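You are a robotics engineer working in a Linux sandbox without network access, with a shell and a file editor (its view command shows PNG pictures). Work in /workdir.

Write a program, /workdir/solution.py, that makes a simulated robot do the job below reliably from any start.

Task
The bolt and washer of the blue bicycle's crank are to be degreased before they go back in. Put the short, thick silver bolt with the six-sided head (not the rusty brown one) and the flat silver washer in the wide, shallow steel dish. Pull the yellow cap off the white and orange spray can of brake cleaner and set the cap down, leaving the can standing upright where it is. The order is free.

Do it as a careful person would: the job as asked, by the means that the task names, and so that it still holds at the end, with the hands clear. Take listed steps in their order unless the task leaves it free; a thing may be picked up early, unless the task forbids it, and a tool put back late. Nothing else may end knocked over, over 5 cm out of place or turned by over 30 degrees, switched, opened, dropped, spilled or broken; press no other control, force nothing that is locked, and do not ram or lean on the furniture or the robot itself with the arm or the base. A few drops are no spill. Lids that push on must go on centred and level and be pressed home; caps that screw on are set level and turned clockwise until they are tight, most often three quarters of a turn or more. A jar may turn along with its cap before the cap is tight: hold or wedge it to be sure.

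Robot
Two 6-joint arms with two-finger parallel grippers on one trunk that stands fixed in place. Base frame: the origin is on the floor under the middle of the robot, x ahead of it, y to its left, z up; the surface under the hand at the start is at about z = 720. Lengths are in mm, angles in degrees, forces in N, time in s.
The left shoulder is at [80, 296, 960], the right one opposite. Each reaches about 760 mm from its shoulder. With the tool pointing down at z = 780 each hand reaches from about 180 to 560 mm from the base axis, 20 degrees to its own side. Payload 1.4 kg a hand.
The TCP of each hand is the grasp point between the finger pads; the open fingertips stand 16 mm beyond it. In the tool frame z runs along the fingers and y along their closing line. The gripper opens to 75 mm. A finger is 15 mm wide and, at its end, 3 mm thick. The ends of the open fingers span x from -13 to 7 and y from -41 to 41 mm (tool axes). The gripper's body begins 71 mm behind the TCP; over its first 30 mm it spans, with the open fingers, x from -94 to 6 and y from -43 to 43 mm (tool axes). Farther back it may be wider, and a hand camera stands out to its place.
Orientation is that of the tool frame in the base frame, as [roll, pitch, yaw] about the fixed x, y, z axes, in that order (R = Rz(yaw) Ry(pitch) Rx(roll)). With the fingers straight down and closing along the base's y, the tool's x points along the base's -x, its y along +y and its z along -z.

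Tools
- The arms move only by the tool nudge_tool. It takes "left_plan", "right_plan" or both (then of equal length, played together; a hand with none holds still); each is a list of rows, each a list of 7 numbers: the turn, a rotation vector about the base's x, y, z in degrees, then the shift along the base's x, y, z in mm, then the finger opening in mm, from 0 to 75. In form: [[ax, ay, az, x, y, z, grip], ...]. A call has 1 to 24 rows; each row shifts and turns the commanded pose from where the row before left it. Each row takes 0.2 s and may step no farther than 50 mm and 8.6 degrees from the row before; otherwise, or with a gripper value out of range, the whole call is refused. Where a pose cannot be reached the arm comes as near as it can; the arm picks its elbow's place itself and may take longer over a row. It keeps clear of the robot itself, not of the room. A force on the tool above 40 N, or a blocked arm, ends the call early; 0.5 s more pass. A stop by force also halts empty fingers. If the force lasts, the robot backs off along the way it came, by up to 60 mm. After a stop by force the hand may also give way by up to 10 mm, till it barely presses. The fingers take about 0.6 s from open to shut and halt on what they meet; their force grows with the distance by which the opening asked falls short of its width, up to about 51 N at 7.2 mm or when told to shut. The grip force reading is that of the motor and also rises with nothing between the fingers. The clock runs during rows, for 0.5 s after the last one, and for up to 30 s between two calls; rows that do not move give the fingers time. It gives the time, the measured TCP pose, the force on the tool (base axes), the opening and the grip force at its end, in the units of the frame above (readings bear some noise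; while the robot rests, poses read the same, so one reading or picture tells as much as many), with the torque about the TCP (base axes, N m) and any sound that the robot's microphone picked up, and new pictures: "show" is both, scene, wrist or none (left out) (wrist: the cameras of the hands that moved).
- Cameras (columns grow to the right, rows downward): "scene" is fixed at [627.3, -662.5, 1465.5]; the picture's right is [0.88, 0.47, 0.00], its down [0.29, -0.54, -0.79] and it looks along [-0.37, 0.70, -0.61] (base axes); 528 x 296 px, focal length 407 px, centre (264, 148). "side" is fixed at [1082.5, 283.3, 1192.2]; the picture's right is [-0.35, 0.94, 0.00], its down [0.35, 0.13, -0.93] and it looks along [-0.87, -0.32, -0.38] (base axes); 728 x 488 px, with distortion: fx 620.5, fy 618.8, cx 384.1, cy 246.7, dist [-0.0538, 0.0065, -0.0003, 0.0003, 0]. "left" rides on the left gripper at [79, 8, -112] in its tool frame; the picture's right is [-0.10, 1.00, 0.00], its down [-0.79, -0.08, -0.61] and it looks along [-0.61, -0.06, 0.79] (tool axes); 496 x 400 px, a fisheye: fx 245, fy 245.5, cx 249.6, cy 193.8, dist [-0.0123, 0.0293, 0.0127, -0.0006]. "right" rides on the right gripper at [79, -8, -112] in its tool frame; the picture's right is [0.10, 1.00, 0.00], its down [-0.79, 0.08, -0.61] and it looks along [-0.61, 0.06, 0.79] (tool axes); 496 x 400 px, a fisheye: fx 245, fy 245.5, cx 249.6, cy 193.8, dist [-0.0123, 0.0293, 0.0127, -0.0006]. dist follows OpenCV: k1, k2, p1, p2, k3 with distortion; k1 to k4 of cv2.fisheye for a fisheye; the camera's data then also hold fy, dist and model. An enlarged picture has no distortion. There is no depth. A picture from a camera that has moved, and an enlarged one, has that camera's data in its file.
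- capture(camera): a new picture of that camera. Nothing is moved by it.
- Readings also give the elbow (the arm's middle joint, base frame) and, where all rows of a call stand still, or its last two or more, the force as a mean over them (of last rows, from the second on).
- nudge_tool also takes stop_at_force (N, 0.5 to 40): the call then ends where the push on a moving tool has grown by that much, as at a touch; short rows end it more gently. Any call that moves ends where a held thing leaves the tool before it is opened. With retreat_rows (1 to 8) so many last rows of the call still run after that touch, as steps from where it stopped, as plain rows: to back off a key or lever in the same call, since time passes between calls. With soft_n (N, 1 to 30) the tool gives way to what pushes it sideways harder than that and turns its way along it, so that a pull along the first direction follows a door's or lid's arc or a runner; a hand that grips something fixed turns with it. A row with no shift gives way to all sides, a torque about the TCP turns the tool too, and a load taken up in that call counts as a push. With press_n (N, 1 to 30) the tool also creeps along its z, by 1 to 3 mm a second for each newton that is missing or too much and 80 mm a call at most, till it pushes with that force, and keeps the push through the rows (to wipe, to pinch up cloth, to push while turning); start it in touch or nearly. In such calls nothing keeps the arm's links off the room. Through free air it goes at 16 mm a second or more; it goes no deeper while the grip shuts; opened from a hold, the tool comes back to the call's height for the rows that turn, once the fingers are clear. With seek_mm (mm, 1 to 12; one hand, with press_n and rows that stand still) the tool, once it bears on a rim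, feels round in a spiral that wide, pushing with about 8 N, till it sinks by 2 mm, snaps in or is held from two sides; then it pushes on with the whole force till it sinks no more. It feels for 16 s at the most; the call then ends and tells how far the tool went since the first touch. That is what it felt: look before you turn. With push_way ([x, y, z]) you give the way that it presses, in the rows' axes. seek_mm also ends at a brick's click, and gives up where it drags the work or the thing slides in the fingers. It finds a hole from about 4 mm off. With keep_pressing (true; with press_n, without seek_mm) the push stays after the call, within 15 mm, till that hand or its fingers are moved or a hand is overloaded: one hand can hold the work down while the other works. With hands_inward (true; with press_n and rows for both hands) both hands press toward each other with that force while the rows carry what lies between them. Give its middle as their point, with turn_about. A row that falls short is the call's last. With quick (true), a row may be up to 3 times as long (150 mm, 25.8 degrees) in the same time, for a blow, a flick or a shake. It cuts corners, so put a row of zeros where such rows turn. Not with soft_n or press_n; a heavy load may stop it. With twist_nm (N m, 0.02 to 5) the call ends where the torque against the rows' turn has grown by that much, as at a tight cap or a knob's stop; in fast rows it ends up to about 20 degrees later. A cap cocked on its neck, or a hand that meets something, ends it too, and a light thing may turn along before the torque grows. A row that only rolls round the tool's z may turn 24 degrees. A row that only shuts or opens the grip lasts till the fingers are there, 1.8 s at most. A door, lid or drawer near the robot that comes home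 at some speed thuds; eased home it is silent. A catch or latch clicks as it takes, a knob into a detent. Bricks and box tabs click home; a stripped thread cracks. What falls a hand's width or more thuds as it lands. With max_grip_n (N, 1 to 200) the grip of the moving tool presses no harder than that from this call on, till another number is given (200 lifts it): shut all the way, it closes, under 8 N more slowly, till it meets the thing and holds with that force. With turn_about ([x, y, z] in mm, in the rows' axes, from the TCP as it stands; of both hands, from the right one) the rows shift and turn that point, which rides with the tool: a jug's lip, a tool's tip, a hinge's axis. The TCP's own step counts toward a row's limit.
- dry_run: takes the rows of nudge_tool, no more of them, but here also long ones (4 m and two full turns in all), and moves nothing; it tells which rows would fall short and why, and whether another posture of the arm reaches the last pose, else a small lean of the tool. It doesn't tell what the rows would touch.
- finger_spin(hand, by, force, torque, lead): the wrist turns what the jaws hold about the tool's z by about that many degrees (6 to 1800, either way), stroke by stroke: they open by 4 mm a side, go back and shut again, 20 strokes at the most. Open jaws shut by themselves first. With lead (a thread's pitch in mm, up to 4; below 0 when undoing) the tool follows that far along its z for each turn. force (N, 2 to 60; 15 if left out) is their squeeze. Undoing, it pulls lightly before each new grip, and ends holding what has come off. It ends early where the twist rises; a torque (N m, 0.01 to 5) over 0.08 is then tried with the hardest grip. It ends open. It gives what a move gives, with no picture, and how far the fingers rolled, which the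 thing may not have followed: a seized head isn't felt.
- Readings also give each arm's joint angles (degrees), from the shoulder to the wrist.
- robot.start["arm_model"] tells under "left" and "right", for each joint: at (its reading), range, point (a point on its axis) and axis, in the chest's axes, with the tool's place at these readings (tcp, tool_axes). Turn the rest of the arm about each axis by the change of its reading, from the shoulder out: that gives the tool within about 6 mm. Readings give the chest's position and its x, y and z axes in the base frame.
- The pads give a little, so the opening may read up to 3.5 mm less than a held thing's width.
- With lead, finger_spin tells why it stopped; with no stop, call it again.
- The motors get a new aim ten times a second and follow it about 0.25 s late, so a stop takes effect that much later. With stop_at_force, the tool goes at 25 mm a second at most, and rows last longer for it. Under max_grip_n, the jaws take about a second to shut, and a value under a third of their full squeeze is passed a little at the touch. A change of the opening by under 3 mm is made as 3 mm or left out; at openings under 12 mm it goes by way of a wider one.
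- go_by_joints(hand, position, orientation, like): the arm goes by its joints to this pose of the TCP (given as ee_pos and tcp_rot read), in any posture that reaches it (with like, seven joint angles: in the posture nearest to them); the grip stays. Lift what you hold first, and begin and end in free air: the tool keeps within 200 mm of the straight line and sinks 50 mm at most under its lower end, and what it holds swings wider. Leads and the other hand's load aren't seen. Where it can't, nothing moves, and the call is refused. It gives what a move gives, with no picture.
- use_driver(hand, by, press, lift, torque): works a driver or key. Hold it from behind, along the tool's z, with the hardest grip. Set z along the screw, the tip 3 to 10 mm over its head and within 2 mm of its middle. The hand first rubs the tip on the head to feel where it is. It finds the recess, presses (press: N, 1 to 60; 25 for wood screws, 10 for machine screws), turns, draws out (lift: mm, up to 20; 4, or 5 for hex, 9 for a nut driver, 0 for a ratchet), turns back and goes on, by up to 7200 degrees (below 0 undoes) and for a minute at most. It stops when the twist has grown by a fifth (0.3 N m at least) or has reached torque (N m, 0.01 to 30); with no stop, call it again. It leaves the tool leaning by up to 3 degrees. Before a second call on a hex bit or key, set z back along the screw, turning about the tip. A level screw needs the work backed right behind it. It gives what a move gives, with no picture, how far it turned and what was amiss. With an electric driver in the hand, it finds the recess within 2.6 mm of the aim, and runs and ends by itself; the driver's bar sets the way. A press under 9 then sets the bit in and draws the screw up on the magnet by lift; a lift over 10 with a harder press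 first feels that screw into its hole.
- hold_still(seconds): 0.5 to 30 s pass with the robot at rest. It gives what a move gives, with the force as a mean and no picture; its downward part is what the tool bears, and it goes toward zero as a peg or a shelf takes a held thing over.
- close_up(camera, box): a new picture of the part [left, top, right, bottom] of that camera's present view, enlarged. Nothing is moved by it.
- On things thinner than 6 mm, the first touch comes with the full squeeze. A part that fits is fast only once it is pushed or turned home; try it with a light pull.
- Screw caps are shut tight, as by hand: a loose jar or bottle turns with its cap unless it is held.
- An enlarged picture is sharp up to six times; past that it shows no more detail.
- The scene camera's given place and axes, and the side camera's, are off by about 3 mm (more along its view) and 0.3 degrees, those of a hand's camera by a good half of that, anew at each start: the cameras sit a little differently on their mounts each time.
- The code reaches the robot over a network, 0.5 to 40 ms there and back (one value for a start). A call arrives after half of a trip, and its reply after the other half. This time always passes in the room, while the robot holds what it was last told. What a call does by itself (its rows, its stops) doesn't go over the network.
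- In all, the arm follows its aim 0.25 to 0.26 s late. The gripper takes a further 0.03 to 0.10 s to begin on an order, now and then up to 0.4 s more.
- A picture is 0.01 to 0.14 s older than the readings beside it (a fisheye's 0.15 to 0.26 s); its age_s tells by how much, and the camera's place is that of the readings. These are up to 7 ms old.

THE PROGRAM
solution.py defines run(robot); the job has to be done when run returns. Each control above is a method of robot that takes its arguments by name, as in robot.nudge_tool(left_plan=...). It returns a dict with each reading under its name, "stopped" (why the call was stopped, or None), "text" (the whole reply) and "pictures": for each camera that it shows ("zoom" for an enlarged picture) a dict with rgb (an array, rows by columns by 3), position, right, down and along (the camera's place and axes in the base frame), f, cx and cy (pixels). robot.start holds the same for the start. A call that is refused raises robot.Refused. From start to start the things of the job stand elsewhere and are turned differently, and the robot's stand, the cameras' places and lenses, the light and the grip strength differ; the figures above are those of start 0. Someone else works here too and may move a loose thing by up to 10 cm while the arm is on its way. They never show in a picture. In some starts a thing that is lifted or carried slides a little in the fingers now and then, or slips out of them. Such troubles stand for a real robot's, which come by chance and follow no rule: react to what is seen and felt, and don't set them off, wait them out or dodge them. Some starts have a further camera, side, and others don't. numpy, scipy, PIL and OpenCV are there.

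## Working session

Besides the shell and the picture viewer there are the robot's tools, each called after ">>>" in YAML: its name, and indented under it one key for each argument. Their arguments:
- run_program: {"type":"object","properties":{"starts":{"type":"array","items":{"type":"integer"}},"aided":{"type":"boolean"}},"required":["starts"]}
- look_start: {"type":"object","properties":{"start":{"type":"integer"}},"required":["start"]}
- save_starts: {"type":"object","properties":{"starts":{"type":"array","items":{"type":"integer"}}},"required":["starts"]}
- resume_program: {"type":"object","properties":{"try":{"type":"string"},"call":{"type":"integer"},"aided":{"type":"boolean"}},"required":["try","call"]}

Start 0 reads:
time: 0.0
left_ee_pos: [311.1, 243.9, 992.4]
left_tcp_rot: [179.6, 0.0, 179.9]
left_ft_force: [0.0, 1.1, 0.2]
left_moment: [-0.02, -0.01, -0.01]
left_gripper_width: 74.9
left_grasp_force: 0.2
left_joint angles: [11.0, 6.3, 0.0, 95.1, 78.7, 90.4, 10.9]
left_elbow: [108.1, 291.1, 1222.0]
right_ee_pos: [290.0, -424.0, 991.1]
right_tcp_rot: [-179.2, 0.0, 179.6]
right_ft_force: [0.9, -0.4, -0.3]
right_moment: [0.0, 0.03, 0.04]
right_gripper_width: 74.9
right_grasp_force: 0.0
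right_joint angles: [-24.0, 6.0, 0.0, 95.8, 77.9, 90.8, -23.6]
right_elbow: [103.1, -319.2, 1222.8]
chest position: [-0.0, 0.0, 959.9]
chest axes: [[1.0, 0.0, 0.0], [0.0, 1.0, 0.0], [0.0, 0.0, 1.0]]
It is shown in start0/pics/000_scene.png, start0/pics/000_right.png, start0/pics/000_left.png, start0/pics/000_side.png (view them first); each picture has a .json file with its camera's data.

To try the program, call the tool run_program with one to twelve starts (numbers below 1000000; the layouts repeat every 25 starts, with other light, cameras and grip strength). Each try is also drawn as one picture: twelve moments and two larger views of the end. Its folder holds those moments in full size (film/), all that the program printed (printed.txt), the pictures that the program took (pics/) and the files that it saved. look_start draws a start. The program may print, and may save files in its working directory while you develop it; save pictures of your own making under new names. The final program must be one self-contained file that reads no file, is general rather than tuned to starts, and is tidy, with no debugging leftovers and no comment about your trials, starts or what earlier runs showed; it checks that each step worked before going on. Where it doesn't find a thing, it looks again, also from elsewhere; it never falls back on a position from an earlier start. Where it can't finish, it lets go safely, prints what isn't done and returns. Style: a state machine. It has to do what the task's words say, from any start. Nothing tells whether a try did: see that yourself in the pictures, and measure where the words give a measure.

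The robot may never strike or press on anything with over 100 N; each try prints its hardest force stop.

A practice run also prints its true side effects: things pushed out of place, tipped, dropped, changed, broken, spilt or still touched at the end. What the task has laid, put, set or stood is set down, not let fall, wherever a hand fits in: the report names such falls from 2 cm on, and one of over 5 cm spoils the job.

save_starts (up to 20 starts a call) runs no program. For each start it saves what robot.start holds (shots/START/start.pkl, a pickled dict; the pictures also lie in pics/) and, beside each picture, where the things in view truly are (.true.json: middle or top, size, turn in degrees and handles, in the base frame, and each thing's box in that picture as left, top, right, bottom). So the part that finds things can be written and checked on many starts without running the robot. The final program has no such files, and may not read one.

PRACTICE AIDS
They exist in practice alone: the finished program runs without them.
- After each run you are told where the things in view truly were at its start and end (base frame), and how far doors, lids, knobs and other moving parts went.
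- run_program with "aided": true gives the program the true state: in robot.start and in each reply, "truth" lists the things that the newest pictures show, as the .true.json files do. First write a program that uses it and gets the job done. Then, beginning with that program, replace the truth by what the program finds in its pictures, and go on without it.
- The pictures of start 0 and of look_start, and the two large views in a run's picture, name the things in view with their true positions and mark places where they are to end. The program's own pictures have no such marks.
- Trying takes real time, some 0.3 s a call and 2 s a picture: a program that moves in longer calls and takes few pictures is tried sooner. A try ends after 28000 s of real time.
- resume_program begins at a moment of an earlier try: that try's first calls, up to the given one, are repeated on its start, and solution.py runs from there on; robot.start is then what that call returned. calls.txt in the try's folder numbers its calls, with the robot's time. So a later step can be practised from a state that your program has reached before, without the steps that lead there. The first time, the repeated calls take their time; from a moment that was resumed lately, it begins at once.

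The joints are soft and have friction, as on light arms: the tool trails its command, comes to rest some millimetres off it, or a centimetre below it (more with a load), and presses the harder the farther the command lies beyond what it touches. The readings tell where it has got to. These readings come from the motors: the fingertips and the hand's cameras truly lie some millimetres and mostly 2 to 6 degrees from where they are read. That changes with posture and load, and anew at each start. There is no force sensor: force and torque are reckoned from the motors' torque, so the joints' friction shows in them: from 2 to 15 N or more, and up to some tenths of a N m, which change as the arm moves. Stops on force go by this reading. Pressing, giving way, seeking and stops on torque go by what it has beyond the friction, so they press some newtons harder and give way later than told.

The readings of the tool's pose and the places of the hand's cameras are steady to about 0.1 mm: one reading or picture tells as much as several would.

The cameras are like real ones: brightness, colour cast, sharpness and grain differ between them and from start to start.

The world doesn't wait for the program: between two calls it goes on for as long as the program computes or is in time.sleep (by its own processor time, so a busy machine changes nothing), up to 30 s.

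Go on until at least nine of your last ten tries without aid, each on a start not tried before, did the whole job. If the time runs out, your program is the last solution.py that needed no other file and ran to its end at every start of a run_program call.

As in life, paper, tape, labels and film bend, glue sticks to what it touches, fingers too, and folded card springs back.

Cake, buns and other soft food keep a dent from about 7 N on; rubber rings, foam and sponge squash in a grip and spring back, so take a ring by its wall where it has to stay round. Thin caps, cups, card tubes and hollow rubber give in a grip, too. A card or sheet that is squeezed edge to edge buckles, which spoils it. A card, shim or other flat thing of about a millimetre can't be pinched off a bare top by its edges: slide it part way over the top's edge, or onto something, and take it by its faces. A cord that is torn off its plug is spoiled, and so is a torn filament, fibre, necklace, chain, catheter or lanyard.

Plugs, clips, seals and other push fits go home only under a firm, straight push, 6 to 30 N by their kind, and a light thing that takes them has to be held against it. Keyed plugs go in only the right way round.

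```bash
cd /workdir; ls -laR . | head -50; for f in start0/pics/*.json; do echo $f; cat $f; echo; done; nproc; free -g; python3 -V; pip list 2>/dev/null
```

```text
.:
total 16
drwxr-xr-x  4 agent agent 4096 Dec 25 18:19 .
drwxr-xr-x 22 root  root  4096 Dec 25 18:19 ..
drwxr-xr-x  2 agent agent 4096 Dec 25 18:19 pics
drwxr-xr-x  3 agent agent 4096 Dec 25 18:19 start0

./pics:
total 8
drwxr-xr-x 2 agent agent 4096 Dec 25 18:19 .
drwxr-xr-x 4 agent agent 4096 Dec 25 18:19 ..

./start0:
total 12
drwxr-xr-x 3 agent agent 4096 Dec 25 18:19 .
drwxr-xr-x 4 agent agent 4096 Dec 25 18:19 ..
drwxr-xr-x 2 agent agent 4096 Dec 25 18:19 pics

./start0/pics:
total 1404
drwxr-xr-x 2 agent agent   4096 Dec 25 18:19 .
drwxr-xr-x 3 agent agent   4096 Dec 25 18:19 ..
-rw-r--r-- 1 agent agent    271 Jan  1  1970 000_left.json
-rw-r--r-- 1 agent agent 333431 Jan  1  1970 000_left.png
-rw-r--r-- 1 agent agent    273 Jan  1  1970 000_right.json
-rw-r--r-- 1 agent agent 344940 Jan  1  1970 000_right.png
-rw-r--r-- 1 agent agent    193 Jan  1  1970 000_scene.json
-rw-r--r-- 1 agent agent 251852 Jan  1  1970 000_scene.png
-rw-r--r-- 1 agent agent    275 Jan  1  1970 000_side.json
-rw-r--r-- 1 agent agent 473707 Jan  1  1970 000_side.png
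start0/pics/000_left.json
{"position": [232.1, 251.5, 1105.0], "right": [0.0997, 0.995, 0.007], "down": [0.7877, -0.0832, 0.6104], "along": [0.608, -0.0553, -0.7921], "f": 245.0, "cx": 249.6, "cy": 193.8, "fy": 245.5, "dist": [-0.0123, 0.0293, 0.0127, -0.0006], "model": "fisheye", "age_s": 0.229}
start0/pics/000_right.json
{"position": [211.1, -429.6, 1103.8], "right": [-0.0896, 0.9959, -0.0146], "down": [0.7882, 0.0799, 0.6103], "along": [0.609, 0.0431, -0.792], "f": 245.0, "cx": 249.6, "cy": 193.8, "fy": 245.5, "dist": [-0.0123, 0.0293, 0.0127, -0.0006], "model": "fisheye", "age_s": 0.246}
start0/pics/000_scene.json
{"position": [627.3, -662.5, 1465.5], "right": [0.8816, 0.472, 0.0], "down": [0.2883, -0.5385, -0.7917], "along": [-0.3737, 0.698, -0.6109], "f": 406.6, "cx": 264.0, "cy": 148.0, "age_s": 0.09}
start0/pics/000_side.json
{"position": [1082.5, 283.3, 1192.2], "right": [-0.3492, 0.9371, 0.0], "down": [0.352, 0.1312, -0.9267], "along": [-0.8684, -0.3236, -0.3757], "f": 620.5, "cx": 384.1, "cy": 246.7, "fy": 618.8, "dist": [-0.0538, 0.0065, -0.0003, 0.0003, 0], "model": "radial", "age_s": 0.084}
2
               total        used        free      shared  buff/cache   available
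Mem:               3           0           3           0           0           3
Swap:              0           0           0
Python 3.13.15
```

View /workdir/start0/pics/000_scene.png

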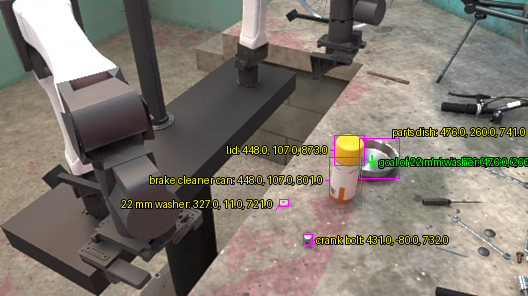

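View /workdir/start0/pics/000_right.png

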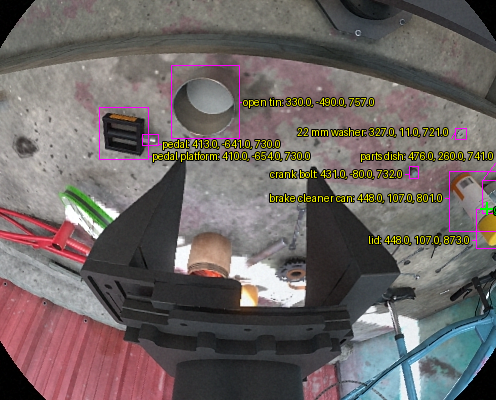

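View /workdir/start0/pics/000_left.png

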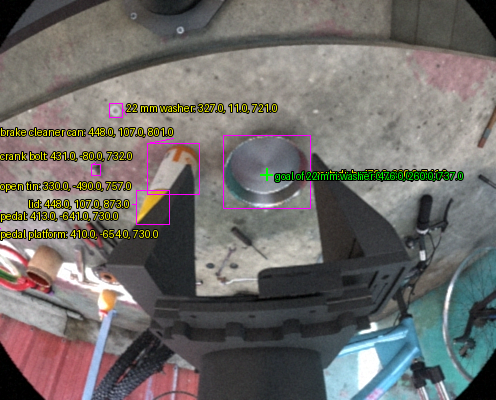

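View /workdir/start0/pics/000_side.png

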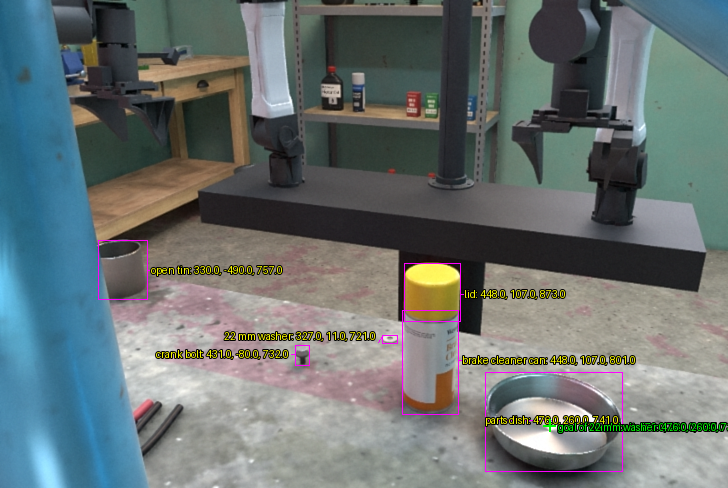

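>>> save_starts:
  starts: [0,1,2,3,4,5,6,7,8,9,10,11,12,13,14,15,16,17,18,19]

```text
shots/0: start.pkl, pics/000_scene.true.json, pics/000_right.true.json, pics/000_left.true.json, pics/000_side.true.json
shots/1: start.pkl, pics/000_scene.true.json, pics/000_right.true.json, pics/000_left.true.json, pics/000_side.true.json
shots/2: start.pkl, pics/000_scene.true.json, pics/000_right.true.json, pics/000_left.true.json, pics/000_side.true.json
shots/3: start.pkl, pics/000_scene.true.json, pics/000_right.true.json, pics/000_left.true.json, pics/000_side.true.json
shots/4: start.pkl, pics/000_scene.true.json, pics/000_right.true.json, pics/000_left.true.json, pics/000_side.true.json
shots/5: start.pkl, pics/000_scene.true.json, pics/000_right.true.json, pics/000_left.true.json, pics/000_side.true.json
shots/6: start.pkl, pics/000_scene.true.json, pics/000_right.true.json, pics/000_left.true.json, pics/000_side.true.json
shots/7: start.pkl, pics/000_scene.true.json, pics/000_right.true.json, pics/000_left.true.json, pics/000_side.true.json
shots/8: start.pkl, pics/000_scene.true.json, pics/000_right.true.json, pics/000_left.true.json, pics/000_side.true.json
shots/9: start.pkl, pics/000_scene.true.json, pics/000_right.true.json, pics/000_left.true.json, pics/000_side.true.json
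shots/10: start.pkl, pics/000_scene.true.json, pics/000_right.true.json, pics/000_left.true.json, pics/000_side.true.json
shots/11: start.pkl, pics/000_scene.true.json, pics/000_right.true.json, pics/000_left.true.json, pics/000_side.true.json
shots/12: start.pkl, pics/000_scene.true.json, pics/000_right.true.json, pics/000_left.true.json, pics/000_side.true.json
shots/13: start.pkl, pics/000_scene.true.json, pics/000_right.true.json, pics/000_left.true.json, pics/000_side.true.json
shots/14: start.pkl, pics/000_scene.true.json, pics/000_right.true.json, pics/000_left.true.json, pics/000_side.true.json
shots/15: start.pkl, pics/000_scene.true.json, pics/000_right.true.json, pics/000_left.true.json, pics/000_side.true.json
shots/16: start.pkl, pics/000_scene.true.json, pics/000_right.true.json, pics/000_left.true.json, pics/000_side.true.json
shots/17: start.pkl, pics/000_scene.true.json, pics/000_right.true.json, pics/000_left.true.json, pics/000_side.true.json
shots/18: start.pkl, pics/000_scene.true.json, pics/000_right.true.json, pics/000_left.true.json, pics/000_side.true.json
shots/19: start.pkl, pics/000_scene.true.json, pics/000_right.true.json, pics/000_left.true.json, pics/000_side.true.json
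```

```bash
cd /workdir; ls shots/0 shots/0/pics; cat shots/0/pics/000_scene.true.json; echo; cat shots/0/pics/000_right.true.json; python3 -c "
import pickle,numpy as np
s=pickle.load(open('shots/0/start.pkl','rb'))
for k,v in s.items():
    if k=='pictures':
        for c,p in v.items(): print(c,{a:(b.shape if hasattr(b,'shape') and b.size>20 else b) for a,b in p.items()})
    else: print(k,repr(v))
import scipy,cv2,PIL
print(scipy.__version__,cv2.__version__,PIL.__version__,np.__version__)
"; python3 -c "import matplotlib" ; python3 -c "import torch"; python3 -c "import sklearn"; which gcc g++ cc
```

```text
shots/0:
pics
start.pkl

shots/0/pics:
000_left.json
000_left.png
000_left.true.json
000_right.json
000_right.png
000_right.true.json
000_scene.json
000_scene.png
000_scene.true.json
000_side.json
000_side.png
000_side.true.json
{"time_s": 0.0, "things": [{"name": "crank bolt", "centre": [431.0, -80.0, 732.0], "size": [19.0, 19.0, 24.0], "yaw": -37.0, "tilt": 0, "foot_top_z": [720.0, 744.0], "box": [303, 234, 312, 244]}, {"name": "parts dish", "centre": [476.0, 260.0, 741.0], "size": [150.0, 146.0, 42.0], "yaw": -91.0, "tilt": 0, "foot_top_z": [720.0, 762.0], "box": [359, 138, 399, 178]}, {"name": "22 mm washer", "centre": [327.0, 11.0, 721.0], "size": [22.0, 19.0, 2.0], "yaw": -163.0, "tilt": 0, "foot_top_z": [720.0, 722.0], "box": [279, 199, 288, 206]}, {"name": "brake cleaner can", "centre": [448.0, 107.0, 801.0], "size": [66.0, 66.0, 162.0], "yaw": -168.0, "tilt": 0, "foot_top_z": [720.0, 881.0], "box": [329, 157, 361, 205]}, {"name": "lid", "centre": [448.0, 107.0, 873.0], "size": [66.0, 66.0, 46.0], "yaw": -168.0, "tilt": 0, "foot_top_z": [850.0, 896.0], "box": [334, 135, 364, 165]}, {"name": "open tin", "centre": [330.0, -490.0, 757.0], "size": [84.0, 84.0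, 75.0], "yaw": -90.0, "tilt": 0, "foot_top_z": [720.0, 795.0]}, {"name": "pedal", "centre": [413.0, -641.0, 730.0], "size": [17.0, 15.0, 106.0], "yaw": -10.0, "tilt": 90, "foot_top_z": [723.0, 738.0]}, {"name": "pedal platform", "centre": [410.0, -654.0, 730.0], "moves": "turns", "axis": [-0.17, -0.98, 0.0], "pivot": [420.0, -600.0, 730.0], "now": 0.0, "shut_open": [0.0, 360.0]}]}
{"time_s": 0.0, "things": [{"name": "crank bolt", "centre": [431.0, -80.0, 732.0], "size": [19.0, 19.0, 24.0], "yaw": -37.0, "tilt": 0, "foot_top_z": [720.0, 744.0], "box": [409, 166, 418, 178]}, {"name": "parts dish", "centre": [476.0, 260.0, 741.0], "size": [150.0, 146.0, 42.0], "yaw": -91.0, "tilt": 0, "foot_top_z": [720.0, 762.0], "box": [482, 180, 516, 213]}, {"name": "22 mm washer", "centre": [327.0, 11.0, 721.0], "size": [22.0, 19.0, 2.0], "yaw": -163.0, "tilt": 0, "foot_top_z": [720.0, 722.0], "box": [455, 128, 466, 139]}, {"name": "brake cleaner can", "centre": [448.0, 107.0, 801.0], "size": [66.0, 66.0, 162.0], "yaw": -168.0, "tilt": 0, "foot_top_z": [720.0, 881.0], "box": [449, 171, 500, 231]}, {"name": "lid", "centre": [448.0, 107.0, 873.0], "size": [66.0, 66.0, 46.0], "yaw": -168.0, "tilt": 0, "foot_top_z": [850.0, 896.0], "box": [476, 209, 514, 248]}, {"name": "open tin", "centre": [330.0, -490.0, 757.0], "size": [84.0, 84.0, 75.0], "yaw": -90.0, "tilt": 0, "foot_top_z": [720.0, 795.0], "box": [171, 65, 239, 138]}, {"name": "pedal", "centre": [413.0, -641.0, 730.0], "size": [17.0, 15.0, 106.0], "yaw": -10.0, "tilt": 90, "foot_top_z": [723.0, 738.0], "box": [142, 134, 158, 145]}, {"name": "pedal platform", "centre": [410.0, -654.0, 730.0], "moves": "turns", "axis": [-0.17, -0.98, 0.0], "pivot": [420.0, -600.0, 730.0], "now": 0.0, "shut_open": [0.0, 360.0], "box": [99, 107, 148, 159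]}]}stopped None
text 'time: 0.0\nleft_ee_pos: [311.1, 243.9, 992.4]\nleft_tcp_rot: [179.6, 0.0, 179.9]\nleft_ft_force: [0.0, 1.1, 0.2]\nleft_moment: [-0.02, -0.01, -0.01]\nleft_gripper_width: 74.9\nleft_grasp_force: 0.2\nleft_joint angles: [11.0, 6.3, 0.0, 95.1, 78.7, 90.4, 10.9]\nleft_elbow: [108.1, 291.1, 1222.0]\nright_ee_pos: [290.0, -424.0, 991.1]\nright_tcp_rot: [-179.2, 0.0, 179.6]\nright_ft_force: [0.9, -0.4, -0.3]\nright_moment: [0.0, 0.03, 0.04]\nright_gripper_width: 74.9\nright_grasp_force: 0.0\nright_joint angles: [-24.0, 6.0, 0.0, 95.8, 77.9, 90.8, -23.6]\nright_elbow: [103.1, -319.2, 1222.8]\nchest position: [-0.0, 0.0, 959.9]\nchest axes: [[1.0, 0.0, 0.0], [0.0, 1.0, 0.0], [0.0, 0.0, 1.0]]'
time 0.0
left_ee_pos [311.1, 243.9, 992.4]
left_tcp_rot [179.6, 0.0, 179.9]
left_ft_force [0.0, 1.1, 0.2]
left_moment [-0.02, -0.01, -0.01]
left_gripper_width 74.9
left_grasp_force 0.2
left_joint angles [11.0, 6.3, 0.0, 95.1, 78.7, 90.4, 10.9]
left_elbow [108.1, 291.1, 1222.0]
right_ee_pos [290.0, -424.0, 991.1]
right_tcp_rot [-179.2, 0.0, 179.6]
right_ft_force [0.9, -0.4, -0.3]
right_moment [0.0, 0.03, 0.04]
right_gripper_width 74.9
right_grasp_force 0.0
right_joint angles [-24.0, 6.0, 0.0, 95.8, 77.9, 90.8, -23.6]
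right_elbow [103.1, -319.2, 1222.8]
chest position [-0.0, 0.0, 959.9]
chest axes [[1.0, 0.0, 0.0], [0.0, 1.0, 0.0], [0.0, 0.0, 1.0]]
scene {'position': array([ 627.3, -662.5, 1465.5]), 'right': array([0.8816, 0.472 , 0.    ]), 'down': array([ 0.2883, -0.5385, -0.7917]), 'along': array([-0.3737,  0.698 , -0.6109]), 'f': 406.6, 'cx': 264.0, 'cy': 148.0, 'age_s': 0.09, 'rgb': (296, 528, 3)}
right {'position': array([ 211.1, -429.6, 1103.8]), 'right': array([-0.0896,  0.9959, -0.0146]), 'down': array([0.7882, 0.0799, 0.6103]), 'along': array([ 0.609 ,  0.0431, -0.792 ]), 'f': 245.0, 'cx': 249.6, 'cy': 193.8, 'fy': 245.5, 'dist': array([-0.0123,  0.0293,  0.0127, -0.0006]), 'model': 'fisheye', 'age_s': 0.246, 'rgb': (400, 496, 3)}
left {'position': array([ 232.1,  251.5, 1105. ]), 'right': array([0.0997, 0.995 , 0.007 ]), 'down': array([ 0.7877, -0.0832,  0.6104]), 'along': array([ 0.608 , -0.0553, -0.7921]), 'f': 245.0, 'cx': 249.6, 'cy': 193.8, 'fy': 245.5, 'dist': array([-0.0123,  0.0293,  0.0127, -0.0006]), 'model': 'fisheye', 'age_s': 0.229, 'rgb': (400, 496, 3)}
side {'position': array([1082.5,  283.3, 1192.2]), 'right': array([-0.3492,  0.9371,  0.    ]), 'down': array([ 0.352 ,  0.1312, -0.9267]), 'along': array([-0.8684, -0.3236, -0.3757]), 'f': 620.5, 'cx': 384.1, 'cy': 246.7, 'fy': 618.8, 'dist': array([-0.0538,  0.0065, -0.0003,  0.0003,  0.    ]), 'model': 'radial', 'age_s': 0.084, 'rgb': (488, 728, 3)}
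arm_model {'left': {'at': [11.02, 6.27, 0.0, 95.14, 78.69, 90.41, 10.95], 'range': [[-148.0, 173.0], [-88.0, 118.0], [0.0, 0.0], [2.0, 175.0], [-88.0, 88.0], [2.0, 178.0], [-118.0, 118.0]], 'point': [[60.0, 300.0, -40.9], [79.6, 296.2, 0.0], [79.6, 296.2, 0.0], [107.9, 290.6, 262.4], [355.3, 242.5, 272.8], [394.0, 235.0, 198.7], [355.2, 242.8, 163.5]], 'axis': [[0.0, 0.0, -1.0], [0.1911, 0.9816, 0.0], [0.0, 0.0, 0.0], [0.1911, 0.9816, 0.0], [0.1911, 0.9816, 0.0], [0.9816, -0.1911, -0.0017], [0.0003, -0.0073, 1.0]], 'slides': [False, False, False, False, False, False, False], 'tcp': [311.1, 243.8, 32.5], 'tool_axes': [[-1.0, 0.0012, 0.0003], [0.0012, 1.0, 0.0073], [-0.0003, 0.0073, -1.0]]}, 'right': {'at': [-23.97, 5.95, 0.0, 95.79, 77.9, 90.77, -23.56], 'range': [[-148.0, 173.0], [-88.0, 118.0], [0.0, 0.0], [2.0, 175.0], [-88.0, 88.0], [2.0, 178.0], [-118.0, 118.0]], 'point': [[60.0, -300.0, -40.9], [78.3, -308.1, 0.0], [78.3, -308.1, 0.0], [103.3, -319.2, 262.6], [333.7, -421.6, 271.4], [370.1, -437.9, 197.7], [334.1, -422.3, 162.1]], 'axis': [[0.0, 0.0, 1.0], [0.4062, 0.9138, 0.0], [0.0, 0.0, 0.0], [0.4062, 0.9138, 0.0], [0.4062, 0.9138, 0.0], [-0.9138, 0.4062, -0.0061], [0.0001, -0.0147, -0.9999]], 'slides': [False, False, False, False, False, False, False], 'tcp': [290.1, -424.0, 31.1], 'tool_axes': [[-1.0, 0.0071, -0.0002], [0.0071, 0.9999, -0.0147], [0.0001, -0.0147, -0.9999]]}}
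1.16.1 4.12.0 12.3.0 2.3.5Traceback (most recent call last):
  File "<string>", line 1, in <module>
    import matplotlib
ModuleNotFoundError: No module named 'matplotlib'
Traceback (most recent call last):
  File "<string>", line 1, in <module>
    import torch
ModuleNotFoundError: No module named 'torch'
Traceback (most recent call last):
  File "<string>", line 1, in <module>
    import sklearn
ModuleNotFoundError: No module named 'sklearn'
which: no gcc in (/usr/local/sbin:/usr/local/bin:/usr/sbin:/usr/bin:/sbin:/bin)
which: no g++ in (/usr/local/sbin:/usr/local/bin:/usr/sbin:/usr/bin:/sbin:/bin)
which: no cc in (/usr/local/sbin:/usr/local/bin:/usr/sbin:/usr/bin:/sbin:/bin)
```

>>> save_starts:
  starts: [20,21,22,23,24,25,26,27,28,29,30,31,32,33,34,35,36,37,38,39]

```text
shots/20: start.pkl, pics/000_scene.true.json, pics/000_right.true.json, pics/000_left.true.json, pics/000_side.true.json
shots/21: start.pkl, pics/000_scene.true.json, pics/000_right.true.json, pics/000_left.true.json, pics/000_side.true.json
shots/22: start.pkl, pics/000_scene.true.json, pics/000_right.true.json, pics/000_left.true.json, pics/000_side.true.json
shots/23: start.pkl, pics/000_scene.true.json, pics/000_right.true.json, pics/000_left.true.json, pics/000_side.true.json
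shots/24: start.pkl, pics/000_scene.true.json, pics/000_right.true.json, pics/000_left.true.json, pics/000_side.true.json
shots/25: start.pkl, pics/000_scene.true.json, pics/000_right.true.json, pics/000_left.true.json, pics/000_side.true.json
shots/26: start.pkl, pics/000_scene.true.json, pics/000_right.true.json, pics/000_left.true.json, pics/000_side.true.json
shots/27: start.pkl, pics/000_scene.true.json, pics/000_right.true.json, pics/000_left.true.json, pics/000_side.true.json
shots/28: start.pkl, pics/000_scene.true.json, pics/000_right.true.json, pics/000_left.true.json, pics/000_side.true.json
shots/29: start.pkl, pics/000_scene.true.json, pics/000_right.true.json, pics/000_left.true.json, pics/000_side.true.json
shots/30: start.pkl, pics/000_scene.true.json, pics/000_right.true.json, pics/000_left.true.json, pics/000_side.true.json
shots/31: start.pkl, pics/000_scene.true.json, pics/000_right.true.json, pics/000_left.true.json, pics/000_side.true.json
shots/32: start.pkl, pics/000_scene.true.json, pics/000_right.true.json, pics/000_left.true.json, pics/000_side.true.json
shots/33: start.pkl, pics/000_scene.true.json, pics/000_right.true.json, pics/000_left.true.json, pics/000_side.true.json
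shots/34: start.pkl, pics/000_scene.true.json, pics/000_right.true.json, pics/000_left.true.json, pics/000_side.true.json
shots/35: start.pkl, pics/000_scene.true.json, pics/000_right.true.json, pics/000_left.true.json, pics/000_side.true.json
shots/36: start.pkl, pics/000_scene.true.json, pics/000_right.true.json, pics/000_left.true.json, pics/000_side.true.json
shots/37: start.pkl, pics/000_scene.true.json, pics/000_right.true.json, pics/000_left.true.json, pics/000_side.true.json
shots/38: start.pkl, pics/000_scene.true.json, pics/000_right.true.json, pics/000_left.true.json, pics/000_side.true.json
shots/39: start.pkl, pics/000_scene.true.json, pics/000_right.true.json, pics/000_left.true.json, pics/000_side.true.json
```

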